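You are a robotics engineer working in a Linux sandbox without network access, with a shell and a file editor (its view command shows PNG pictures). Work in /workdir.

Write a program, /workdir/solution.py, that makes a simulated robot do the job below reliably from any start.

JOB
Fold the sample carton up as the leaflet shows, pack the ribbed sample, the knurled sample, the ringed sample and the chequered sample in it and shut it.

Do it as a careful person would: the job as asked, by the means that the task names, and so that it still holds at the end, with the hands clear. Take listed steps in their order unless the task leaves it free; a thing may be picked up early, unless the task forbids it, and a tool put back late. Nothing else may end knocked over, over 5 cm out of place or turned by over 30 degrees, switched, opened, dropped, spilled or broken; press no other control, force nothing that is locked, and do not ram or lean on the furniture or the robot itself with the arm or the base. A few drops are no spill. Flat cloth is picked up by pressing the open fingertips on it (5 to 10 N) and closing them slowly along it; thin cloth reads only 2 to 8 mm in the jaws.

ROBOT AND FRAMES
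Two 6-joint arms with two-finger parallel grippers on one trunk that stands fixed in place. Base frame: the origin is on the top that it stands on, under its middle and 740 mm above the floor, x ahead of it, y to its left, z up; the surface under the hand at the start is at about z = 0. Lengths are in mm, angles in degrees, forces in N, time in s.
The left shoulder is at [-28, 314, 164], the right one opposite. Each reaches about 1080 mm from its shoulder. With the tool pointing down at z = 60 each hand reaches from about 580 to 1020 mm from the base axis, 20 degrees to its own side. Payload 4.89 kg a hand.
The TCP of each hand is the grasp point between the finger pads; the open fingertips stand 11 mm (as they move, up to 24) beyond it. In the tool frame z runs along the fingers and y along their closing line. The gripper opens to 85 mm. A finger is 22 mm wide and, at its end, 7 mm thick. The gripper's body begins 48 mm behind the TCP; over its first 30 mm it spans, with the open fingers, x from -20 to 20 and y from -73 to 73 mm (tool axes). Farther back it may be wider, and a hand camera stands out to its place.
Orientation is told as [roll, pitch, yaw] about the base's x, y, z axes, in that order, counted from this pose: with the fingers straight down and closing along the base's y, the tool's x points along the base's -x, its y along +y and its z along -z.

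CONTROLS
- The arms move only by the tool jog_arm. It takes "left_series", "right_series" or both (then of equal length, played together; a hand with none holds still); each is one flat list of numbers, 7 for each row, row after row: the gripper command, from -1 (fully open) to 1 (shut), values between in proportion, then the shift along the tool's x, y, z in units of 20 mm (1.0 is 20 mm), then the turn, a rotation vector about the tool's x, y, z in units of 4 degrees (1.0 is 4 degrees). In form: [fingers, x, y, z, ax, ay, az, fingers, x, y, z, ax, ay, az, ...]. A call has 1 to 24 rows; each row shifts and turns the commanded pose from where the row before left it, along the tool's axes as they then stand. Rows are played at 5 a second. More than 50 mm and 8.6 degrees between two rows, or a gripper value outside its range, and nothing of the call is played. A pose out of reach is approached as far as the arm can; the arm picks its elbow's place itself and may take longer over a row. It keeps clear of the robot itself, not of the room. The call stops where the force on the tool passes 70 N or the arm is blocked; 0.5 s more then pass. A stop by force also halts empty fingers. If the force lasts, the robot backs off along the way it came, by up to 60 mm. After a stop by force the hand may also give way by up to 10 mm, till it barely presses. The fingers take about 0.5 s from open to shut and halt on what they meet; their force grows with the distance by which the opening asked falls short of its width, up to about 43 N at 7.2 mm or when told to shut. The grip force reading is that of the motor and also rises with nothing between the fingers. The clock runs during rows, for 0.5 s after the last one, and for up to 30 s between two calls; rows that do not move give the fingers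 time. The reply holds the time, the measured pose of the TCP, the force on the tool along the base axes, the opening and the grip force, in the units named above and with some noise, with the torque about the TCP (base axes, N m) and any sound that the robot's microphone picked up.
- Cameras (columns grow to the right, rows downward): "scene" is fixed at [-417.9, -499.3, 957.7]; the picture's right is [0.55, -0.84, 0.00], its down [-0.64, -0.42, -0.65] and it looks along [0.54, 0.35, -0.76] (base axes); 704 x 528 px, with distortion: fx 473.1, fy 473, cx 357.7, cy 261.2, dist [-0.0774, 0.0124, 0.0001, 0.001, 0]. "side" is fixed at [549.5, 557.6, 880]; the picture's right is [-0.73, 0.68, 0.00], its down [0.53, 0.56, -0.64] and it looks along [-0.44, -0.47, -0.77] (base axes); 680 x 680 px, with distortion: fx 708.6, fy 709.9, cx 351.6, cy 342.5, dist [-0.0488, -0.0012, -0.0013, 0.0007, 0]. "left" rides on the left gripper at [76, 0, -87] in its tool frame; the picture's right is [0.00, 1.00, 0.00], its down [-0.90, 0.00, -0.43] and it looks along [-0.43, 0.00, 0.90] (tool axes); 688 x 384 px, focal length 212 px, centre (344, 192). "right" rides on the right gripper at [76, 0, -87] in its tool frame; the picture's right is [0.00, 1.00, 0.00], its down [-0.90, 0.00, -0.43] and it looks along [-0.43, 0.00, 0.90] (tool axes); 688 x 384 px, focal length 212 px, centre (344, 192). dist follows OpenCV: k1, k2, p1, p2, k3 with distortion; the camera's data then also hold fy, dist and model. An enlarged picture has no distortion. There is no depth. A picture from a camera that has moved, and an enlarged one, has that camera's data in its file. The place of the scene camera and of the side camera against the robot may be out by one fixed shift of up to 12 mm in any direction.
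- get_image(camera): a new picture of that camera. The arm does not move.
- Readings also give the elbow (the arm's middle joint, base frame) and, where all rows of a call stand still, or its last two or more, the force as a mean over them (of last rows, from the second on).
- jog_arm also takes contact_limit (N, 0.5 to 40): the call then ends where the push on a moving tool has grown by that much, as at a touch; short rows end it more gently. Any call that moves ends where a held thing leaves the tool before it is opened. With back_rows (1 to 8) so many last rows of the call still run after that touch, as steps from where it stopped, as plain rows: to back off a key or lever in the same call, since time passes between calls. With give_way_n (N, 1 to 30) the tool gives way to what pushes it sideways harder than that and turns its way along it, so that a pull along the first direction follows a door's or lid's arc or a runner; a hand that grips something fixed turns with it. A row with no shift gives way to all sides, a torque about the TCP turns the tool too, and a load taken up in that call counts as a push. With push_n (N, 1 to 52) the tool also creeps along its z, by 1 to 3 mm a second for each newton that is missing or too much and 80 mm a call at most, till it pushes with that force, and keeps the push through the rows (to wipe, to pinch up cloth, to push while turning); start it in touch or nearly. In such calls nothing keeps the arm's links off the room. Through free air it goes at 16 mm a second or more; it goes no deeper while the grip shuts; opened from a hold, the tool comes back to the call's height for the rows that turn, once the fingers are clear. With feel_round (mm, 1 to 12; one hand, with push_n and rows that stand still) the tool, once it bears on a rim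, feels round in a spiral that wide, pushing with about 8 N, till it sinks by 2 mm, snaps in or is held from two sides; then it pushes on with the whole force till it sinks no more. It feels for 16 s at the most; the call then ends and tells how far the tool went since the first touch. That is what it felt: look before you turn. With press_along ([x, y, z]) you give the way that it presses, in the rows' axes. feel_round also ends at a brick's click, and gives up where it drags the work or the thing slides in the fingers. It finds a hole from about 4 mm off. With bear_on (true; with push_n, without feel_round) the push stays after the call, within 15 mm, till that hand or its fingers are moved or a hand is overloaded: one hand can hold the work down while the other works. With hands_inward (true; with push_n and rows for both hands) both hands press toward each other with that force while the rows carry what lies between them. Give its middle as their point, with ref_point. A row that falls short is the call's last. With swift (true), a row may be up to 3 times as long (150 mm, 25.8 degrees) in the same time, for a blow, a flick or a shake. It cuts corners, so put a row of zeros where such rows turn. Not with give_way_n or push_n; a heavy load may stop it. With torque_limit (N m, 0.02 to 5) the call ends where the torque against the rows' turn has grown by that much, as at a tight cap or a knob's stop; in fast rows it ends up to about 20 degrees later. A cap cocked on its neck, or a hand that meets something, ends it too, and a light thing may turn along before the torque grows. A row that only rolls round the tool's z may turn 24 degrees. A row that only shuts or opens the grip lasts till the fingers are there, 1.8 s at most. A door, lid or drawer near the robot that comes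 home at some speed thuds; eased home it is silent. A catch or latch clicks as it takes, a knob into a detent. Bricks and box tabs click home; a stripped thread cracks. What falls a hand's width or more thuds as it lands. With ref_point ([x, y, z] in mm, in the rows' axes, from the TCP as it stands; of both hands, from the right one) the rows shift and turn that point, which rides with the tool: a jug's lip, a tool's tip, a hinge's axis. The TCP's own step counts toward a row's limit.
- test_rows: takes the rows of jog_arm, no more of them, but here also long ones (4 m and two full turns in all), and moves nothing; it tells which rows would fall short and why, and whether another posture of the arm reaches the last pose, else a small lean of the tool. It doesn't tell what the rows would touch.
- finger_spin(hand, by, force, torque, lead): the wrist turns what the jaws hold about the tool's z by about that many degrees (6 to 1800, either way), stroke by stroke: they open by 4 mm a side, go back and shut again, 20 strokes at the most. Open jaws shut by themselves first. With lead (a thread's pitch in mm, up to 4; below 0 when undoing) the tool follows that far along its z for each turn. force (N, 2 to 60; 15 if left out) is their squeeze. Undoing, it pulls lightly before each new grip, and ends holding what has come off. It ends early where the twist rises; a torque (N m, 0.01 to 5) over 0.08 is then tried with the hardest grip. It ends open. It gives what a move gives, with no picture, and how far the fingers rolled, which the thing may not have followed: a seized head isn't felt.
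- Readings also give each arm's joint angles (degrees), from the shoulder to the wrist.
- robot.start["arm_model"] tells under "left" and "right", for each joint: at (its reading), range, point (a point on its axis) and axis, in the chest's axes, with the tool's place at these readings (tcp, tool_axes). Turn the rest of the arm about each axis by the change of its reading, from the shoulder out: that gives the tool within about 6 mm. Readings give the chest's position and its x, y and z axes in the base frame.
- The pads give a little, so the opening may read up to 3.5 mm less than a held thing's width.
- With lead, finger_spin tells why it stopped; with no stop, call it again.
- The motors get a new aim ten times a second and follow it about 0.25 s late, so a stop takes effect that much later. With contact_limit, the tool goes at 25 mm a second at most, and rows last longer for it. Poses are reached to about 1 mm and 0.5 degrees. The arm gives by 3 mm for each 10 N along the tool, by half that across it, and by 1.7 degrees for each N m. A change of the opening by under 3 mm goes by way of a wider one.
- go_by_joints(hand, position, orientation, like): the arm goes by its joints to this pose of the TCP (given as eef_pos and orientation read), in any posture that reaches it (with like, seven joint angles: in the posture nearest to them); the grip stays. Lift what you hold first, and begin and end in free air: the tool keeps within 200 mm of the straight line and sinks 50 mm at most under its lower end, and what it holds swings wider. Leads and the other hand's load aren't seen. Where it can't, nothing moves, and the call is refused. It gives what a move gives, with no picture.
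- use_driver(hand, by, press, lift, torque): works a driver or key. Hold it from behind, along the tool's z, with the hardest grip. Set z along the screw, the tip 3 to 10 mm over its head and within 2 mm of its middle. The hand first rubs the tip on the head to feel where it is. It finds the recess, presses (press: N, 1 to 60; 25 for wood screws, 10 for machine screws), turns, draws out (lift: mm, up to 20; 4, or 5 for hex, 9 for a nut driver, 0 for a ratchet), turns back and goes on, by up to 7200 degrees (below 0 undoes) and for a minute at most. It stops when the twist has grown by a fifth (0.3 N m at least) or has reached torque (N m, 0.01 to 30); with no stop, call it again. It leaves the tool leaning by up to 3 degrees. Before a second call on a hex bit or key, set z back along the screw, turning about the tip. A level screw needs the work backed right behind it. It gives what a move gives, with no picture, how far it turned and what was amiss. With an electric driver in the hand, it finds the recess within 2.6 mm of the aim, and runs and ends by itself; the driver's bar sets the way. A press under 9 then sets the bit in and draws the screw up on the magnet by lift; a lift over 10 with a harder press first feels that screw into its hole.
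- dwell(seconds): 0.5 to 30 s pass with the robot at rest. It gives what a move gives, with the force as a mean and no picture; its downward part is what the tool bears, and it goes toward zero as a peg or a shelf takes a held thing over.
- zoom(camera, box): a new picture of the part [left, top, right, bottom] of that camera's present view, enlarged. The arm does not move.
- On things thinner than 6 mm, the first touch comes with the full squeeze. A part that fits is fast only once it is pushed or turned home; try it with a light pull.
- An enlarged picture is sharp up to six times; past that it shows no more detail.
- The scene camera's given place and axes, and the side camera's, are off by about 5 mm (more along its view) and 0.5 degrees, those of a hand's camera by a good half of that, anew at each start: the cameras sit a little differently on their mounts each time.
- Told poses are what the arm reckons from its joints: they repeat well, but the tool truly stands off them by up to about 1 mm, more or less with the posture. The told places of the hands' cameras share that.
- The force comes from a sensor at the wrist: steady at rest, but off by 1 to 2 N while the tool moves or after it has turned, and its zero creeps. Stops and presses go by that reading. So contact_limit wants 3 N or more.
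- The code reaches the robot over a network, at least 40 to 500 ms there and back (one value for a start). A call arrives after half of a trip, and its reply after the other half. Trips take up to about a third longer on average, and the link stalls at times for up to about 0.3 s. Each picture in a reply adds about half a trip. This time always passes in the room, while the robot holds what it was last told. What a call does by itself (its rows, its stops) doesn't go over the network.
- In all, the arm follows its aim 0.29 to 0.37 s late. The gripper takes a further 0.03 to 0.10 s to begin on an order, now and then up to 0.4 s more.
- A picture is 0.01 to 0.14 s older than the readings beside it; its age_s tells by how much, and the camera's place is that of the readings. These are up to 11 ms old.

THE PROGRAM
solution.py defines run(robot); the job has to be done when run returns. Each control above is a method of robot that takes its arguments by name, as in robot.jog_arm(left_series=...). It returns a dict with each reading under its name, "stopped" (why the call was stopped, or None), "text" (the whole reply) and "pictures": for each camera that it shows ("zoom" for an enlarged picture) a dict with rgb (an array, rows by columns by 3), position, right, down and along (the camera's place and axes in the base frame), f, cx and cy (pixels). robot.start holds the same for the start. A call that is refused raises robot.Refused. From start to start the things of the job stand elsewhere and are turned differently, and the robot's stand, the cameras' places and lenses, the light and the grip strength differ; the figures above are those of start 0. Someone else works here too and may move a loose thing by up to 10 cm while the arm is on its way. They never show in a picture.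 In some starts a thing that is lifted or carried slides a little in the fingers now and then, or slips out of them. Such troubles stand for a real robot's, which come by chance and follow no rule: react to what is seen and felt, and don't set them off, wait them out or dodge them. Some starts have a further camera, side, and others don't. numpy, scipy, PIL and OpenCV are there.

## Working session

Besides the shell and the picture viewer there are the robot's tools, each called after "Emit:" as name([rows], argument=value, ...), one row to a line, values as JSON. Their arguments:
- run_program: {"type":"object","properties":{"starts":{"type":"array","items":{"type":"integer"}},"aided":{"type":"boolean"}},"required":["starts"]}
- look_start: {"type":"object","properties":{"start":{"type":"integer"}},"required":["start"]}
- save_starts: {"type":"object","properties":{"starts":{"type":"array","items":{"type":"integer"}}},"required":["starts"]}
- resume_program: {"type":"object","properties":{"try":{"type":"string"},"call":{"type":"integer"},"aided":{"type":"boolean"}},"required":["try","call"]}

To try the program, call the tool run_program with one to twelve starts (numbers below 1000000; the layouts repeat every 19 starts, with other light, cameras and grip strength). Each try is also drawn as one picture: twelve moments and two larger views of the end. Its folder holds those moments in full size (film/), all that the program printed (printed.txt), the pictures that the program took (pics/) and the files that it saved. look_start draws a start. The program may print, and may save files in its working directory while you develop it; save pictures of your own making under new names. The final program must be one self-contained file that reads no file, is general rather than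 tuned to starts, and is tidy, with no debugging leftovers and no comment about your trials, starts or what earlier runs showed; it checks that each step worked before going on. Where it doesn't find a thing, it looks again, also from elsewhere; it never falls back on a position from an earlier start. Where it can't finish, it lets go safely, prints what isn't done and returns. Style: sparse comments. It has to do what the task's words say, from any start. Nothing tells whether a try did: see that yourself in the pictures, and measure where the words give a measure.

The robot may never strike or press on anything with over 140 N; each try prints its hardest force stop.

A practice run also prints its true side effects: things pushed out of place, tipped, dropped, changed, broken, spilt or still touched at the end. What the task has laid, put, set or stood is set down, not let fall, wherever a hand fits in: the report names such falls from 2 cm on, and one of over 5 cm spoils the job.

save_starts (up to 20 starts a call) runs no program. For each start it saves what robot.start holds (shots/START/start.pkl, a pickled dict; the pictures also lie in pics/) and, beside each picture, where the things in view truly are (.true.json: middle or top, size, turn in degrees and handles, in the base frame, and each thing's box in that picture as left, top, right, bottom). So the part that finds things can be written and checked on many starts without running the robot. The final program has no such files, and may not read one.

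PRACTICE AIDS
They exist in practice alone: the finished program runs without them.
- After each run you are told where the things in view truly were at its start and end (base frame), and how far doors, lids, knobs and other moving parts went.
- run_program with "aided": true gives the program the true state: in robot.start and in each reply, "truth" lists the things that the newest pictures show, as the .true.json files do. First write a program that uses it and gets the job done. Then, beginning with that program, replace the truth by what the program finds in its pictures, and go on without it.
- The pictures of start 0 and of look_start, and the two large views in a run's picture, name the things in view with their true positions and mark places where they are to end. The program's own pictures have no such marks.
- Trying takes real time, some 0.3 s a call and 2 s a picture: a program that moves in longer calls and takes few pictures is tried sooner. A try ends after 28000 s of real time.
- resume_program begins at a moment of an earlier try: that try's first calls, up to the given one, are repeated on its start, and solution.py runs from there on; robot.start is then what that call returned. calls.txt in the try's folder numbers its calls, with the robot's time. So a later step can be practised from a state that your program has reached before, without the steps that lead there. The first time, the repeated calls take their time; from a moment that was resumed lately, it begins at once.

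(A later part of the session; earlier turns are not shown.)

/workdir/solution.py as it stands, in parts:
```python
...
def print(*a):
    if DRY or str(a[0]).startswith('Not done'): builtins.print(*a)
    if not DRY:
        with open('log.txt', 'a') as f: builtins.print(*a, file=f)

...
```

```bash
cd /workdir && ls runs/043_start1 runs/059_start31 | head -70; ls bak; for s in 31 32 33 34 35 36 37 38 39 44 46 49; do echo == $s; grep -v SHORT runs/059_start$s/log.txt | awk '/plan back/{f=1} f' | head -7 | sed -E 's/ (lbe|lfe|rbe|rfe|ls|rs|fw|wt|iw)=[-0-9]+//g' | cut -c1-170; done
```

```text
runs/043_start1:
calls.txt
film
film.png
pics
printed.txt
r.png
solution.py

runs/059_start31:
calls.txt
d007_stock.pkl
d023_calib.pkl
d029_hover.pkl
d047_look.pkl
d051_hover.pkl
d070_look.pkl
d075_hover.pkl
d086_look.pkl
d088_hover.pkl
d096_look.pkl
d100_hover.pkl
d115_look.pkl
d117_hover.pkl
d125_look.pkl
d129_hover.pkl
d140_look.pkl
d143_hover.pkl
d151_look.pkl
d155_hover.pkl
d166_look.pkl
d170_hover.pkl
d188_look.pkl
d191_hover.pkl
d198_look.pkl
d202_hover.pkl
d240_look.pkl
d242_hover.pkl
d250_look.pkl
d254_hover.pkl
d270_look.pkl
d274_hover.pkl
d294_look.pkl
d297_hover.pkl
d305_look.pkl
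d309_hover.pkl
d327_look.pkl
d330_hover.pkl
d337_look.pkl
d341_hover.pkl
d353_look.pkl
d357_hover.pkl
d369_look.pkl
d373_hover.pkl
d385_look.pkl
d389_hover.pkl
d401_look.pkl
d405_hover.pkl
d417_look.pkl
d419_look.pkl
film
film.png
log.txt
pics
printed.txt
solution.py
act.py
chk.py
chk2.py
core.py
dbg.py
dbg_old.py
dry.py
e.py
kin.py
layouts.py
lib0.py
model.py
mont.py
ops.py
plan.py
solution.py
vis.py
== 31
[327 t754] plan back right [134. 135.  24.] cost 0 room 21 legs 3 cpu 0
[337 t774] look l [134. 136.  23.] off [ 0.  1. -1.] llw=94 rlw=92 Fmax 1
[337 t774] plan back right [134. 136.  23.] cost 0 room 21 legs 1 cpu 0
[353 t815] look l [135. 137.  24.] off [1. 1. 1.] bw=35 llw=94 lf=54 rlw=90 Fmax 6
[353 t815] plan back right [135. 137.  24.] cost 0 room 20 legs 1 cpu 0
[369 t855] look l [137. 139.  24.] off [2. 2. 0.] bw=36 llw=94 lf=53 rlw=91 Fmax 25
[369 t855] plan back right [137. 139.  24.] cost 0 room 10 legs 1 cpu 0
== 32
[358 t914] plan back right [223.  322.  -23.5] cost 15 room 5 legs 3 cpu 2
[367 t932] look l [224. 321. -23.] off [ 1.  -1.   0.5] llw=93 rlw=93 Fmax 6
[367 t932] plan back right [224. 321. -23.] cost 15 room 6 legs 1 cpu 0
Trying again: the fold is out of reach
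[378 t954] look l [224. 321. -23.] off [0. 0. 0.] llw=93 rlw=93 Fmax 4
[378 t954] plan back right [204. 181.  -8.] cost 0 room 10 legs 9 cpu 1
[387 t973] look l [204. 181.  -8.] off [0. 0. 0.] llw=93 rlw=93 Fmax 4
== 33
[359 t828] plan back right [147. 146.  18.] cost 0 room 18 legs 1 cpu 0
   heard 366 click, click
[374 t868] look l [149. 148.  18.] off [2. 2. 0.] bw=38 llw=93 lf=54 rlw=90 Fmax 8
[374 t868] plan back right [149. 148.  18.] cost 0 room 11 legs 1 cpu 0
Trying again: MOVED [-23.  29.  -1.]
[383 t886] look l [126. 177.  17.] off [-23.  29.  -1.] bw=36 llw=93 lf=54 rlw=90 Fmax 7
[383 t886] plan back right [126. 177.  17.] cost 0 room 25 legs 1 cpu 0
== 34
[356 t920] plan back right [125. 171.  18.] cost 0 room 22 legs 1 cpu 0
[371 t962] look l [123. 170.  18.] off [-2. -1.  0.] bw=33 llw=90 lf=55 rlw=94 Fmax 20
[371 t962] plan back right [123. 170.  18.] cost 0 room 21 legs 1 cpu 0
[387 t1009] look l [121. 170.  18.] off [-2.  0.  0.] bw=36 llw=90 lf=49 rlw=94 Fmax 14
[387 t1009] plan back right [121. 170.  18.] cost 15 room 19 legs 1 cpu 0
Trying again: MOVED [-14.  20.  -2.]
[398 t1037] look r [106. 190.  15.] off [-15.  20.  -3.] bw=37 llw=90 lf=49 rlw=94 Fmax 4
== 35
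[321 t834] plan back right [253. 174.  -3.] cost 0 room 26 legs 1 cpu 0
[337 t880] look l [255. 175.  -3.] off [2. 1. 0.] bw=38 llw=93 lf=55 rlw=91 Fmax 6
[337 t880] plan back right [255. 175.  -3.] cost 0 room 16 legs 1 cpu 0
Trying again: MOVED [-10.  33.  -2.]
[345 t899] look r [244. 208.  -6.] off [-11.  33.  -3.] bw=37 llw=93 lf=56 rlw=91 Fmax 3
[345 t899] plan back right [244. 208.  -6.] cost 15 room 18 legs 1 cpu 0
Trying again: there is no clear way for the arms
== 36
[327 t844] plan back right [161. 134.   2.] cost 0 room 31 legs 1 cpu 0
[342 t884] look l [160. 135.   2.] off [-1.  1.  0.] bw=36 llw=91 lf=54 rlw=94 Fmax 16
[342 t884] plan back right [160. 135.   2.] cost 0 room 31 legs 1 cpu 0
[358 t928] look l [159. 140.   2.] off [-1.  5.  0.] bw=34 llw=90 lid=-11 lf=54 rlw=94 Fmax 18
[358 t928] plan back right [159. 140.   2.] cost 0 room 13 legs 1 cpu 0
[373 t968] look r [154. 221.   4.] off [-5. 81.  2.] bw=31 llw=90 lid=-37 lf=53 rlw=77 Fmax 11
[373 t968] plan back right [174. 201.   4.] cost 8 room 20 legs 2 cpu 1
== 37
[353 t854] plan back right [190. 197.  14.] cost 0 room 14 legs 2 cpu 1
[362 t872] look l [190. 199.  14.] off [0. 2. 0.] bw=-7 llw=94 lid=6 rlw=93 Fmax 3
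[362 t872] plan back right [190. 199.  14.] cost 0 room 14 legs 1 cpu 0
[378 t914] look l [189. 200.  13.] off [-1.  1. -1.] bw=38 llw=91 lid=5 lf=54 rlw=93 Fmax 16
[378 t914] plan back right [189. 200.  13.] cost 0 room 19 legs 1 cpu 0
Trying again: there is no clear way for the arms
[380 t917] look l [189. 200.  13.] off [0. 0. 0.] bw=38 llw=91 lid=5 lf=54 rlw=93 Fmax 3
== 38
[323 t911] plan back right [120. 190.  16.] cost 15 room 15 legs 4 cpu 0
[332 t933] look l [119. 190.  16.] off [-1.  0.  0.] llw=93 rlw=93 Fmax 2
[332 t933] plan back right [119. 190.  16.] cost 0 room 14 legs 1 cpu 0
[348 t987] look l [118. 190.  16.] off [-1.  0.  0.] bw=38 llw=90 lf=55 rlw=93 Fmax 9
[348 t987] plan back right [118. 190.  16.] cost 0 room 15 legs 1 cpu 0
Trying again: MOVED [-15.  22.   1.]
[358 t1013] look l [103. 212.  17.] off [-15.  22.   1.] bw=39 llw=90 lf=56 rlw=93 Fmax 10
== 39
[323 t817] plan back right [191. 138.   1.] cost 0 room 30 legs 1 cpu 0
   heard 330 click, click
[338 t859] look l [191. 139.   0.] off [ 0.  1. -1.] bw=38 llw=90 lf=54 rlw=93 Fmax 9
[338 t859] plan back right [191. 139.   0.] cost 0 room 24 legs 1 cpu 0
Trying again: MOVED [ 1. -7. -6.]
[347 t880] look l [192. 132.  -7.] off [ 1. -7. -7.] bw=35 llw=90 lf=54 rlw=90 Fmax 5
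[347 t880] plan back right [192. 132.  -7.] cost 0 room 28 legs 1 cpu 0
== 44
[333 t785] plan back right [141. 162.  14.] cost 0 room 23 legs 2 cpu 0
[343 t807] look l [142. 163.  14.] off [1. 1. 0.] llw=93 rlw=93 Fmax 3
[343 t807] plan back right [142. 163.  14.] cost 0 room 22 legs 1 cpu 0
   heard 351 click, click
[358 t847] look l [140. 163.  14.] off [-2.  0.  0.] bw=38 llw=90 lf=55 rlw=93 Fmax 8
[358 t847] plan back right [140. 163.  14.] cost 0 room 23 legs 1 cpu 0
Trying again: MOVED [-16.  24.  -1.]
== 46
[369 t889] plan back right [185. 192.  -2.] cost 0 room 18 legs 5 cpu 1
[379 t911] look l [185. 192.  -2.] off [0. 0. 0.] llw=93 rlw=93 Fmax 3
[379 t911] plan back right [185. 192.  -2.] cost 0 room 18 legs 1 cpu 0
[395 t953] look l [184. 193.  -2.] off [-1.  1.  0.] bw=36 llw=90 lf=55 rlw=93 Fmax 13
[395 t953] plan back right [184. 193.  -2.] cost 8 room 18 legs 1 cpu 0
Trying again: MOVED [-4. 11. -5.]
[403 t970] look l [179. 204.  -8.] off [-5. 11. -6.] bw=34 llw=90 lf=55 rlw=93 Fmax 4
== 49
[291 t690] plan back right [234. 187.   3.] cost 0 room 20 legs 1 cpu 0
[306 t729] look l [233. 188.   2.] off [-1.  1. -1.] bw=38 llw=91 lf=54 rlw=93 Fmax 12
[306 t729] plan back right [233. 188.   2.] cost 0 room 20 legs 1 cpu 0
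Trying again: MOVED [ 5.  6. -5.]
[315 t749] look l [238. 194.  -3.] off [ 5.  6. -5.] bw=33 llw=91 lf=54 rlw=91 Fmax 2
[315 t749] plan back right [238. 194.  -3.] cost 0 room 15 legs 1 cpu 0
[331 t792] look l [243. 266.  -5.] off [ 5. 72. -2.] bw=26 llw=76 lid=-31 lf=53 rlw=91 Fmax 4
```

```bash
cd /workdir && python3 -c "
import pickle
d=pickle.load(open('runs/059_start31/d353_look.pkl','rb'))
for t in d['views'][0]['truth']:
    if 'back wall' in t['name'] or t['name'].endswith('lid'): print(t)
"; cat runs/043_start1/calls.txt | sed -n 165,185p; grep -n "def lift_path" -A14 runs/043_start1/solution.py; grep -n "pinch'" -B8 -A10 runs/043_start1/solution.py | head -60
```

```text
{'name': 'sample carton lid', 'centre': [213.0, -42.0, 77.0], 'moves': 'turns', 'axis': [-0.92, -0.4, 0.0], 'pivot': [186.0, 20.0, 31.0], 'now': -0.7, 'shut_open': [90.0, 0.0]}
{'name': 'sample carton back wall', 'centre': [178.0, 39.0, 16.0], 'moves': 'turns', 'axis': [-0.92, -0.4, 0.0], 'pivot': [170.0, 58.0, 2.0], 'now': 35.3, 'shut_open': [90.0, 0.0]}
165 395.5 s dwell
166 397.6 s jog_arm
167 399.1 s jog_arm
168 405.3 s jog_arm
169 407.6 s jog_arm
170 409.5 s jog_arm
171 414.4 s jog_arm
172 423.0 s dwell
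173 426.0 s jog_arm
174 428.6 s jog_arm
175 434.8 s jog_arm
176 437.3 s jog_arm
177 439.2 s jog_arm
178 441.5 s jog_arm
179 443.0 s jog_arm
180 447.5 s jog_arm
181 449.8 s jog_arm
182 454.1 s jog_arm
183 455.0 s jog_arm
184 457.5 s jog_arm
185 459.8 s jog_arm
454:def lift_path(s, cam, first, last):
455-    """A pinch on a wing, which pivots between the pads, swings the lid and the back wall up."""
456-    def step(a, lean, w=0., off=0.):
457-        R = tool(Y * cam, Y, lean)
458-        return on_lid(V(s * 74, -240, 34), min(a, 90), max(0, a - 90)) + R[:, 2] * (9 - off), R, w
459-    up = [step(a, first + (last - first) * a / 92) for a in np.linspace(0, 92, 20)]
460-    back = [step(92 - a, last - a) for a in (0, 0, 7, 14, 21, 28, 35)]
461-    return Path([step(0, first, 30, 40), step(0, first, 30), *[step(0, first)] * 3, *up, *back,
462-                 *[step(57, last - 35, 30)] * 3, step(57, last - 35, 30, 45)])
463-
464-
465-def lid_pose(u, R, lid):
466-    """One open finger bears on the lid; the other comes to stand behind the back wall."""
467-    ahead = R[:, 1] * np.sign(R[1, 1])
468-    r = np.interp(lid, [0, 30, 68, 90], [141, 70, 69, 64])
881-        d, over = self.bear(W, pry_path(*args).placed(self.place)[0], rv(Z, self.place[2]) @ out, 17)
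882-        fold = fold_path(*args, way['top']).placed(self.place).shifted(d)
883-        self.move(W, pry_path(*args, over).placed(self.place).shifted(d) + fold[0]); show(self, W, '  pried', KEY[task.name])
884-        self.move(W, fold[1:] + fold[[-1] * 2]); self.last = self.robot.dwell(seconds=seconds); show(self, W, '  over', KEY[task.name])
885-        self.move(W, fold[[-3, -5, -7, -8, -9]] + fold[-9].shifted(rv(Z, self.place[2]) @ out * 6 + Z * 50))
886-
887-    def raise_lid(self, task, W, way):
888-        path = way['path'].placed(self.place)
889:        self.must({W: path[1:5]}, step=20); show(self, W, '  pinch', 'lid bw llw rlw')
890-        self.must({W: path[5:26]}); show(self, W, '  up', 'lid bw llw rlw')
891-        self.last = self.robot.dwell(seconds=8)
892-        self.must({W: path[26:]}); show(self, W, '  free', 'lid bw llw rlw')
893-
894-    def shut_lid(self, task, W, way):
895-        H, (u, R), K = OTHER[W], way['args'], 'lid bw lf llw rlw'
896-        lid = lambda angles: Path(x for a in angles for x in lid_pose(u, R, a)).placed(self.place)
897-        self.must({W: way['path'][1:].placed(self.place)}); show(self, W, '  over', K)
898-        self.release(); show(self, W, '  let go', K)
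899-        self.shape, self.holder = task.shapes[-1], W
```

```bash
cd /workdir && for s in 33 39 44 46 35; do echo == $s; grep -v SHORT runs/059_start$s/log.txt | awk '/plan front/{f=1} /plan flap/{f=0} f' | sed -E 's/ (lbe|rbe)=[-0-9]+//g' | cut -c1-170; done; grep -h "STOP" runs/059_start*/log.txt | grep -v "left the tool" | cut -c1-130
```

```text
== 33
[185 t473] plan front right [124. 168. -87.] cost 0 room 12 legs 1 cpu 0
[200 t496]   bear [ 0.3 -2.2 -0.4] 15 N
[206 t514] look l [125. 167. -86.] off [ 1. -1.  1.] fw=15 lfe=85 ls=88 rfe=85 rs=87 Fmax 15
[206 t514] plan front left [105. 147. -86.] cost 0 room 16 legs 2 cpu 1
[216 t535] look l [104. 146. -86.] off [-1. -1.  0.] fw=15 lfe=85 ls=88 rfe=85 rs=87 Fmax 3
[216 t535] plan front left [104. 146. -86.] cost 0 room 17 legs 1 cpu 0
Trying again: the tabs do not click home
[276 t643] look l [103. 147. -87.] off [-1.  1. -1.] fw=90 iw=103 lfe=90 ls=89 rs=89 wt=76 Fmax 45
== 39
[144 t406] plan front left [167. 176. -75.] cost 0 room 24 legs 1 cpu 0
[157 t432]   bear [ 0.7 -0.5  0. ] 15 N
[164 t457] look l [167. 177. -75.] off [0. 1. 0.] fw=15 lfe=86 ls=87 rfe=86 rs=88 Fmax 14
[164 t457] plan front left [167. 177. -75.] cost 0 room 20 legs 1 cpu 1
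thin 9.1
Trying again: the tabs do not click home
[223 t573] look l [166. 178. -75.] off [-1.  1.  0.] iw=105 lfe=90 ls=89 rs=89 wt=74 Fmax 30
== 44
[167 t411] plan front left [100. 164. -46.] cost 0 room 16 legs 11 cpu 0
[177 t436] look l [100. 164. -46.] off [0. 0. 0.] lfe=86 ls=88 rfe=87 rs=86 Fmax 3
[177 t436] plan front left [100. 164. -46.] cost 0 room 16 legs 1 cpu 0
[192 t473]   bear [-0.1  0.7 -0.2] 13 N
[199 t497] look l [100. 165. -46.] off [0. 1. 0.] fw=15 lfe=86 ls=88 rfe=87 rs=86 Fmax 14
[199 t497] plan front right [100. 165. -46.] cost 15 room 20 legs 1 cpu 0
   STOP 209 stopped in row 16 (right hand): the held thing left the tool; the commanded pose is now th
Trying again: the tabs do not click home
[250 t589] look l [100. 163. -46.] off [ 0. -2.  0.] iw=101 lfe=90 ls=89 rs=89 wt=78 Fmax 37
== 46
[211 t530] plan front left [ 43. 175. -62.] cost 0 room 15 legs 5 cpu 0
[221 t552] look l [ 44. 174. -62.] off [ 1. -1.  0.] lfe=86 ls=87 rfe=83 rs=88 Fmax 9
[221 t552] plan front left [ 44. 174. -62.] cost 0 room 15 legs 1 cpu 0
[233 t574]   bear [-0.6  0.4  0. ] 15 N
[240 t598] look l [ 46. 175. -62.] off [2. 1. 0.] fw=15 lfe=86 ls=87 rfe=83 rs=87 Fmax 15
[240 t598] plan front right [ 46. 175. -62.] cost 15 room 8 legs 1 cpu 1
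   heard 275 click, click
Trying again: the left arm fell short
[285 t685] look l [ 47. 173. -62.] off [ 1. -2.  0.] fw=90 iw=99 ls=89 rfe=90 rs=89 wt=80 Fmax 39
== 35
[176 t484] plan front left [164. 178. -64.] cost 0 room 40 legs 1 cpu 0
[190 t511]   bear [ 1.1 -1.1 -0.1] 14 N
[197 t536] look l [165. 177. -64.] off [ 1. -1.  0.] fw=16 lfe=86 ls=88 rfe=82 rs=87 Fmax 14
[197 t536] plan front left [165. 157. -64.] cost 0 room 16 legs 2 cpu 1
[208 t561] look l [165. 157. -64.] off [0. 0. 0.] fw=16 lfe=86 ls=88 rfe=82 rs=86 Fmax 4
[208 t561] plan front left [165. 157. -64.] cost 0 room 16 legs 1 cpu 0
Trying again: the right arm fell short
[213 t577] look l [165. 157. -64.] off [0. 0. 0.] fw=16 lfe=86 ls=88 rfe=82 rs=86 Fmax 5
[213 t577] plan front left [165. 157. -64.] cost 0 room 16 legs 1 cpu 0
   heard 233 click, click
[240 t638] look l [168. 155. -62.] off [ 3. -2.  2.] lfe=90 ls=89 rs=89 wt=80 Fmax 41
   STOP 157 stopped in row 17 (right hand): the force on the tool passed its limit at 70 N (the readin
   STOP 192 stopped in row 11 (right hand): the force on the tool passed its limit at 70 N (the readin
   STOP 442 stopped in row 21 (left hand): the force on the tool passed its limit at 70 N (the reading
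```

```bash
cd /workdir && for s in 35 37; do echo == $s; grep -v SHORT runs/059_start$s/log.txt | grep -B4 -A4 "70 N\|force on" | cut -c1-190; done
```

```text
== 35
[145 t389] look l [187. 177. -19.] off [-1.  0.  0.] lbe=86 lfe=86 ls=88 rbe=86 rs=86 Fmax 9
[145 t389] plan ('ear', -1, 1) right [167. 177. -64.] cost 34 room 21 legs 7 cpu 5
[156 t422] look l [167. 177. -64.] off [0. 0. 0.] lbe=86 lfe=86 ls=88 rbe=86 rfe=-13 rs=86 Fmax 8
[156 t422] plan ('ear', -1, 1) right [167. 177. -64.] cost 0 room 21 legs 1 cpu 0
   STOP 157 stopped in row 17 (right hand): the force on the tool passed its limit at 70 N (the readin
Trying again: stopped in row 17 (right hand): the force on the tool passed its limit at 70 N (the readings are from after the stop); the commanded pose is now the measured one
[160 t434] look l [167. 177. -64.] off [0. 0. 0.] lbe=86 lfe=86 ls=88 rbe=86 rfe=-13 rs=86 Fmax 9
[160 t434] plan ('ear', -1, 1) right [167. 177. -64.] cost 21 room 21 legs 1 cpu 0
   STOP 169 stopped in row 11 (right hand): the held thing left the tool; the commanded pose is now th
[176 t484] look l [164. 178. -64.] off [-3.  1.  0.] lbe=86 lfe=86 ls=88 rbe=86 rfe=82 rs=87 Fmax 8
== 37
[174 t431] look l [161. 177. -15.] off [ 2. -1.  0.] lbe=86 lfe=83 ls=85 rbe=84 rs=86 Fmax 8
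[174 t431] plan ('ear', -1, 1) left [121. 137.  30.] cost 34 room 19 legs 7 cpu 3
[183 t454] look l [122. 137.  30.] off [1. 0. 0.] lbe=86 lfe=83 ls=85 rbe=84 rs=86 Fmax 8
[183 t454] plan ('ear', -1, 1) left [122. 137.  30.] cost 34 room 20 legs 1 cpu 0
   STOP 192 stopped in row 11 (right hand): the force on the tool passed its limit at 70 N (the readin
Trying again: stopped in row 11 (right hand): the force on the tool passed its limit at 70 N (the readings are from after the stop); the commanded pose is now the measured one
[199 t487] look r [126. 140.  29.] off [ 4.  3. -1.] bw=-7 lbe=86 lfe=83 ls=85 lid=5 rbe=84 rs=87 Fmax 6
[199 t487] plan ('ear', -1, 1) left [126. 140.  29.] cost 34 room 16 legs 1 cpu 0
   STOP 208 stopped in row 12 (left hand): the held thing left the tool; the commanded pose is now the
   STOP 211 stopped in row 7 (left hand): the held thing left the tool; the commanded pose is now the 
```

```bash
cd /workdir && sed -n 154,161p runs/059_start35/calls.txt; echo; sed -n 182,200p runs/059_start37/calls.txt; cat runs/059_start35/printed.txt | tail -5 | cut -c1-400; python3 - <<'E'
import pickle,numpy as np
np.set_printoptions(precision=1,suppress=True,linewidth=200)
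for f in ('35/d156_look','35/d160_look','37/d183_look','37/d187_hover','37/d186_hover','37/d188_hover'):
    try: d=pickle.load(open(f'runs/059_start{f}.pkl','rb'))
    except Exception as e: continue
    print(f,d['place'],d['blocks'][0])
    for v in d['views']:
        print('  ',v['hand'],{h:(a[0],a[1][:,2],a[1][:,0]) for h,a in v['at'].items()})
E
```

```text
154 421.1 s jog_arm
155 422.2 s jog_arm
156 422.6 s zoom
157 427.4 s jog_arm
158 429.3 s jog_arm
159 433.8 s jog_arm
160 434.2 s zoom
161 441.7 s jog_arm

182 454.4 s jog_arm
183 454.6 s zoom
184 460.6 s jog_arm
185 461.7 s jog_arm
186 461.9 s get_image
187 462.1 s get_image
188 463.5 s jog_arm
189 465.5 s jog_arm
190 465.7 s test_rows
191 468.1 s jog_arm
192 470.8 s jog_arm
193 472.5 s jog_arm
194 474.4 s jog_arm
195 476.2 s jog_arm
196 482.8 s jog_arm
197 484.3 s jog_arm
198 486.9 s jog_arm
199 487.1 s zoom
200 493.6 s jog_arm
Not done: raise the back wall; pack the samples; shut the lid. Reason: the card does not stay folded.
35/d156_look [167. 177. -64.] (453.0, 14.0, -99.0, 210.0, 96.5, 270.0, 146.0)
   left {'left': (array([126.7,  89.8, 206.9]), array([-0.1,  0.2, -1. ]), array([-0.4,  0.9,  0.2])), 'right': (array([ 400.1, -539.8,  310. ]), array([ 0.,  0., -1.]), array([-1., -0., -0.]))}
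35/d160_look [167. 177. -64.] (453.0, 14.0, -99.0, 210.0, 96.5, 270.0, 146.0)
   left {'left': (array([127. ,  89.7, 207. ]), array([-0.1,  0.2, -1. ]), array([-0.4,  0.9,  0.2])), 'right': (array([ 399.8, -539.9,  309.3]), array([-0., -0., -1.]), array([-1., -0.,  0.]))}
37/d183_look [121. 137.  30.] (450.0, 109.0, -78.0, 210.0, 96.5, 270.0, 146.0)
   left {'left': (array([209.5, 103.6, 206.8]), array([-0.1, -0.1, -1. ]), array([-0.9, -0.5,  0.2])), 'right': (array([ 400.1, -539.8,  310. ]), array([-0.,  0., -1.]), array([-1.,  0.,  0.]))}
37/d187_hover [122. 137.  30.] (450.0, 109.0, -78.0, 210.0, 96.5, 270.0, 146.0)
   left {'left': (array([-30.8, 212.3, 125.5]), array([-0.3,  0.4, -0.9]), array([-0.6,  0.7,  0.5])), 'right': (array([293.9, -81.7,  66.4]), array([-0., -0., -1.]), array([-0.9, -0.5, -0. ]))}
   right {'left': (array([-30.8, 212.3, 125.5]), array([-0.3,  0.4, -0.9]), array([-0.6,  0.7,  0.5])), 'right': (array([293.9, -81.7,  66.4]), array([-0., -0., -1.]), array([-0.9, -0.5, -0. ]))}
```

```bash
cd /workdir && cat dry.py; cat tmp/d5.py; cat tmp/d6.py | head -50; cat pk.py
```

```text
import sys,pickle,numpy as np,json,glob
import solution as S
from scipy.spatial.transform import Rotation as Rot
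R0=np.diag([-1.,1,-1])
class Fake:
    class Refused(Exception): pass
    def __init__(s,i):
        s.start=pickle.load(open(f'shots/{i}/start.pkl','rb')); s.r=dict(s.start); th={}
        for f in glob.glob(f'shots/{i}/pics/*.true.json'):
            for t in json.load(open(f))['things']: th[t['name']]=t
        s.start['truth']=s.r['truth']=list(th.values()); s.r['stopped']=None
    def jog_arm(s,**k):
        r=dict(s.r); r['stopped']=None
        for h in ('left','right'):
            a=k.get(h+'_series')
            if not a: continue
            p=np.array(r[h+'_eef_pos']); R=Rot.from_euler('xyz',r[h+'_orientation'],degrees=True).as_matrix()@R0; a=np.reshape(a,(-1,7))
            assert len(a)<=24
            for x in a:
                assert np.linalg.norm(x[1:4])<2.5 and np.linalg.norm(x[4:])<2.15
                p=p+R@x[1:4]*20; R=R@Rot.from_rotvec(x[4:]*4,degrees=True).as_matrix()
            w=round((1-x[0])*42.5,1); w={0:2.8,7.5:9.7,36:46 if p[2]<400 and s.job.__dict__.get('packing') else 36}.get(w,w)
            r[h+'_eef_pos']=list(p); r[h+'_orientation']=list(Rot.from_matrix(R@R0).as_euler('xyz',degrees=True)); r[h+'_grip_width']=w
        r['heard']='click, click'; r['time_s']=round(r['time_s']+.2*max(len(k.get(h+'_series',[])) for h in ('left','right'))/7+.8,1); s.r=r; return r
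    def get_image(s,camera): return s.start
    def zoom(s,camera,box): return dict(s.start,pictures={'zoom':s.start['pictures'][camera]})
    def dwell(s,seconds): s.r['time_s']+=seconds; return s.r
    def test_rows(s,**k): return dict(text='')
S.DRY=True
S.Cell.bear=lambda b,*a:(np.zeros(3),4.)
f=Fake(int(sys.argv[1]))
S.wrap(S.Job,'survey',before=lambda b:setattr(f,'job',b)); S.wrap(S.Job,'pack',before=lambda b:setattr(b,'packing',1),after=lambda b,r:setattr(b,'packing',0))
import os; os.chdir('tmp'); N=sys.argv[1]
job=S.Job(S.Spy(f)); f.job=job; steps=list(job.steps().items()); k0=int(sys.argv[2]) if len(sys.argv)>2 else 0; k1=int(sys.argv[3]) if len(sys.argv)>3 else 99
if k0:
    st,f.r=pickle.load(open(f'dry/{N}_{k0}.pkl','rb')); job.__dict__.update(st)
try:
    for k,(title,step) in list(enumerate(steps))[k0:k1]:
        step(); pickle.dump(({k:v for k,v in job.__dict__.items() if k!='robot'},f.r),open(f'dry/{N}_{k+1}.pkl','wb'))
except S.Failed as e: print('Not done',title,e)
print('END',round(f.r['time_s']))
import sys,pickle,glob; sys.path.insert(0,'.')
from solution import *
np.set_printoptions(precision=0,suppress=True,linewidth=200)
def comps(h,p,o):
    A=p.arm(h); B=o.arm(OTHER[h])
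    def which(a,b):
        d=np.linalg.norm(a[0,:,None,:3]-b[0,None,:,:3],axis=-1)-a[0,:,None,3]-b[0,None,:,3]; i=np.unravel_index(d.argmin(),d.shape); return '%.0f(%d,%d)'%(d.min(),*i)
    return 'q %s end-root %s hand-fore %s mast %s arms %s'%(A.q[0],which(A.end,A.root),which(A.hand,A.fore),which(A.all,MAST[None]),which(A.all,B.all))
for s,c in ((19,182),(19,247),(26,263),(20,128),(21,163),(24,151),(28,177),(22,175),(28,66),(21,384),(29,330)):
    f=[f for f in sorted(glob.glob(f'runs/053_start{s}/d*hover.pkl')) if int(f.split('/d')[1][:3])<=c][-1]
    d=pickle.load(open(f,'rb')); at={h:pose(*d['views'][0]['at'][h]).shifted(-Z*62) for h in SIDE}
    print(s,c,f[-14:],d['place'])
    for h in SIDE: print('   ',h[0],at[h].tip[0],'uv',to_carton(d['place'],at[h].tip[0]),'z',at[h].R[0,:,2]*10,'x',at[h].R[0,:,0]*10,comps(h,at[h],at[OTHER[h]]))
import sys,pickle; sys.path.insert(0,'.')
import solution as S; from solution import *
import builtins; print=builtins.print
def draw(b,shape,places,name):
    im=np.full((900,1100,3),255,np.uint8); P=lambda x,y:(int(550-y),int(700-x))
    for x,y,yaw,hl,hd,*_ in b.blocks:
        c=[V(x,y,0)+rv(Z,yaw)@V(i*hl,j*hd,0) for i,j in((1,1),(1,-1),(-1,-1),(-1,1))]; cv2.polylines(im,[np.array([P(*p[:2]) for p in c])],1,(0,0,0))
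    for x,y,r,*_ in POSTS: cv2.circle(im,P(x,y),r,(100,100,100))
    for at,col in zip(places,((0,0,255),(0,150,0),(255,0,0),(200,0,200))):
        for n in PANELS: cv2.polylines(im,[np.array([P(*p[:2]) for p in to_base(at,shape.points(n,PANELS[n][3]))])],1,col)
    cv2.imwrite(name,im)
st,r=pickle.load(open('tmp/dry/13_6.pkl','rb')); b=S.Job.__new__(S.Job); b.__dict__.update(st)
print(b.place,b.shape.folds,b.blocks)
for folds,name in (({},('wing',-1)),({},('wing',1)),({('wing',1):93},('wing',-1))):
    b.shape=b.shape.but(folds); t=wing_task(b.shape,name)
    grid,order,before=b.places(); room=np.min([b.carton_room(s,grid[order]) for s in t.shapes],0)
    print(name,len(order),(room>10).sum(),(room>3).sum(),grid[order].min(0),grid[order].max(0)); g=grid[order][room>5]; print(g[:3], len(g) and (g.min(0),g.max(0)))
draw(b,b.shape,[b.place],'tmp/v.png')
import sys,pickle,cv2,numpy as np,os
# pk.py cols W pickle[:view] ... -> tmp/v.png
cols,W=int(sys.argv[1]),int(sys.argv[2]); g=[]
for f in sys.argv[3:]:
    f,_,k=f.partition(':'); d=pickle.load(open(f,'rb'))
    for v in (d['views'] if not k else [d['views'][int(k)]]):
        im=cv2.resize(v['picture']['rgb'][:,:,::-1],(W,W*384//688),interpolation=cv2.INTER_AREA)
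        cv2.putText(im,f.split('start')[-1][:-4],(4,14),0,.45,(0,255,255),1,cv2.LINE_AA); g.append(im)
g+=[0*g[0]]*(-len(g)%cols)
cv2.imwrite('/workdir/tmp/v.png',np.vstack([np.hstack(g[i:i+cols]) for i in range(0,len(g),cols)]))
```

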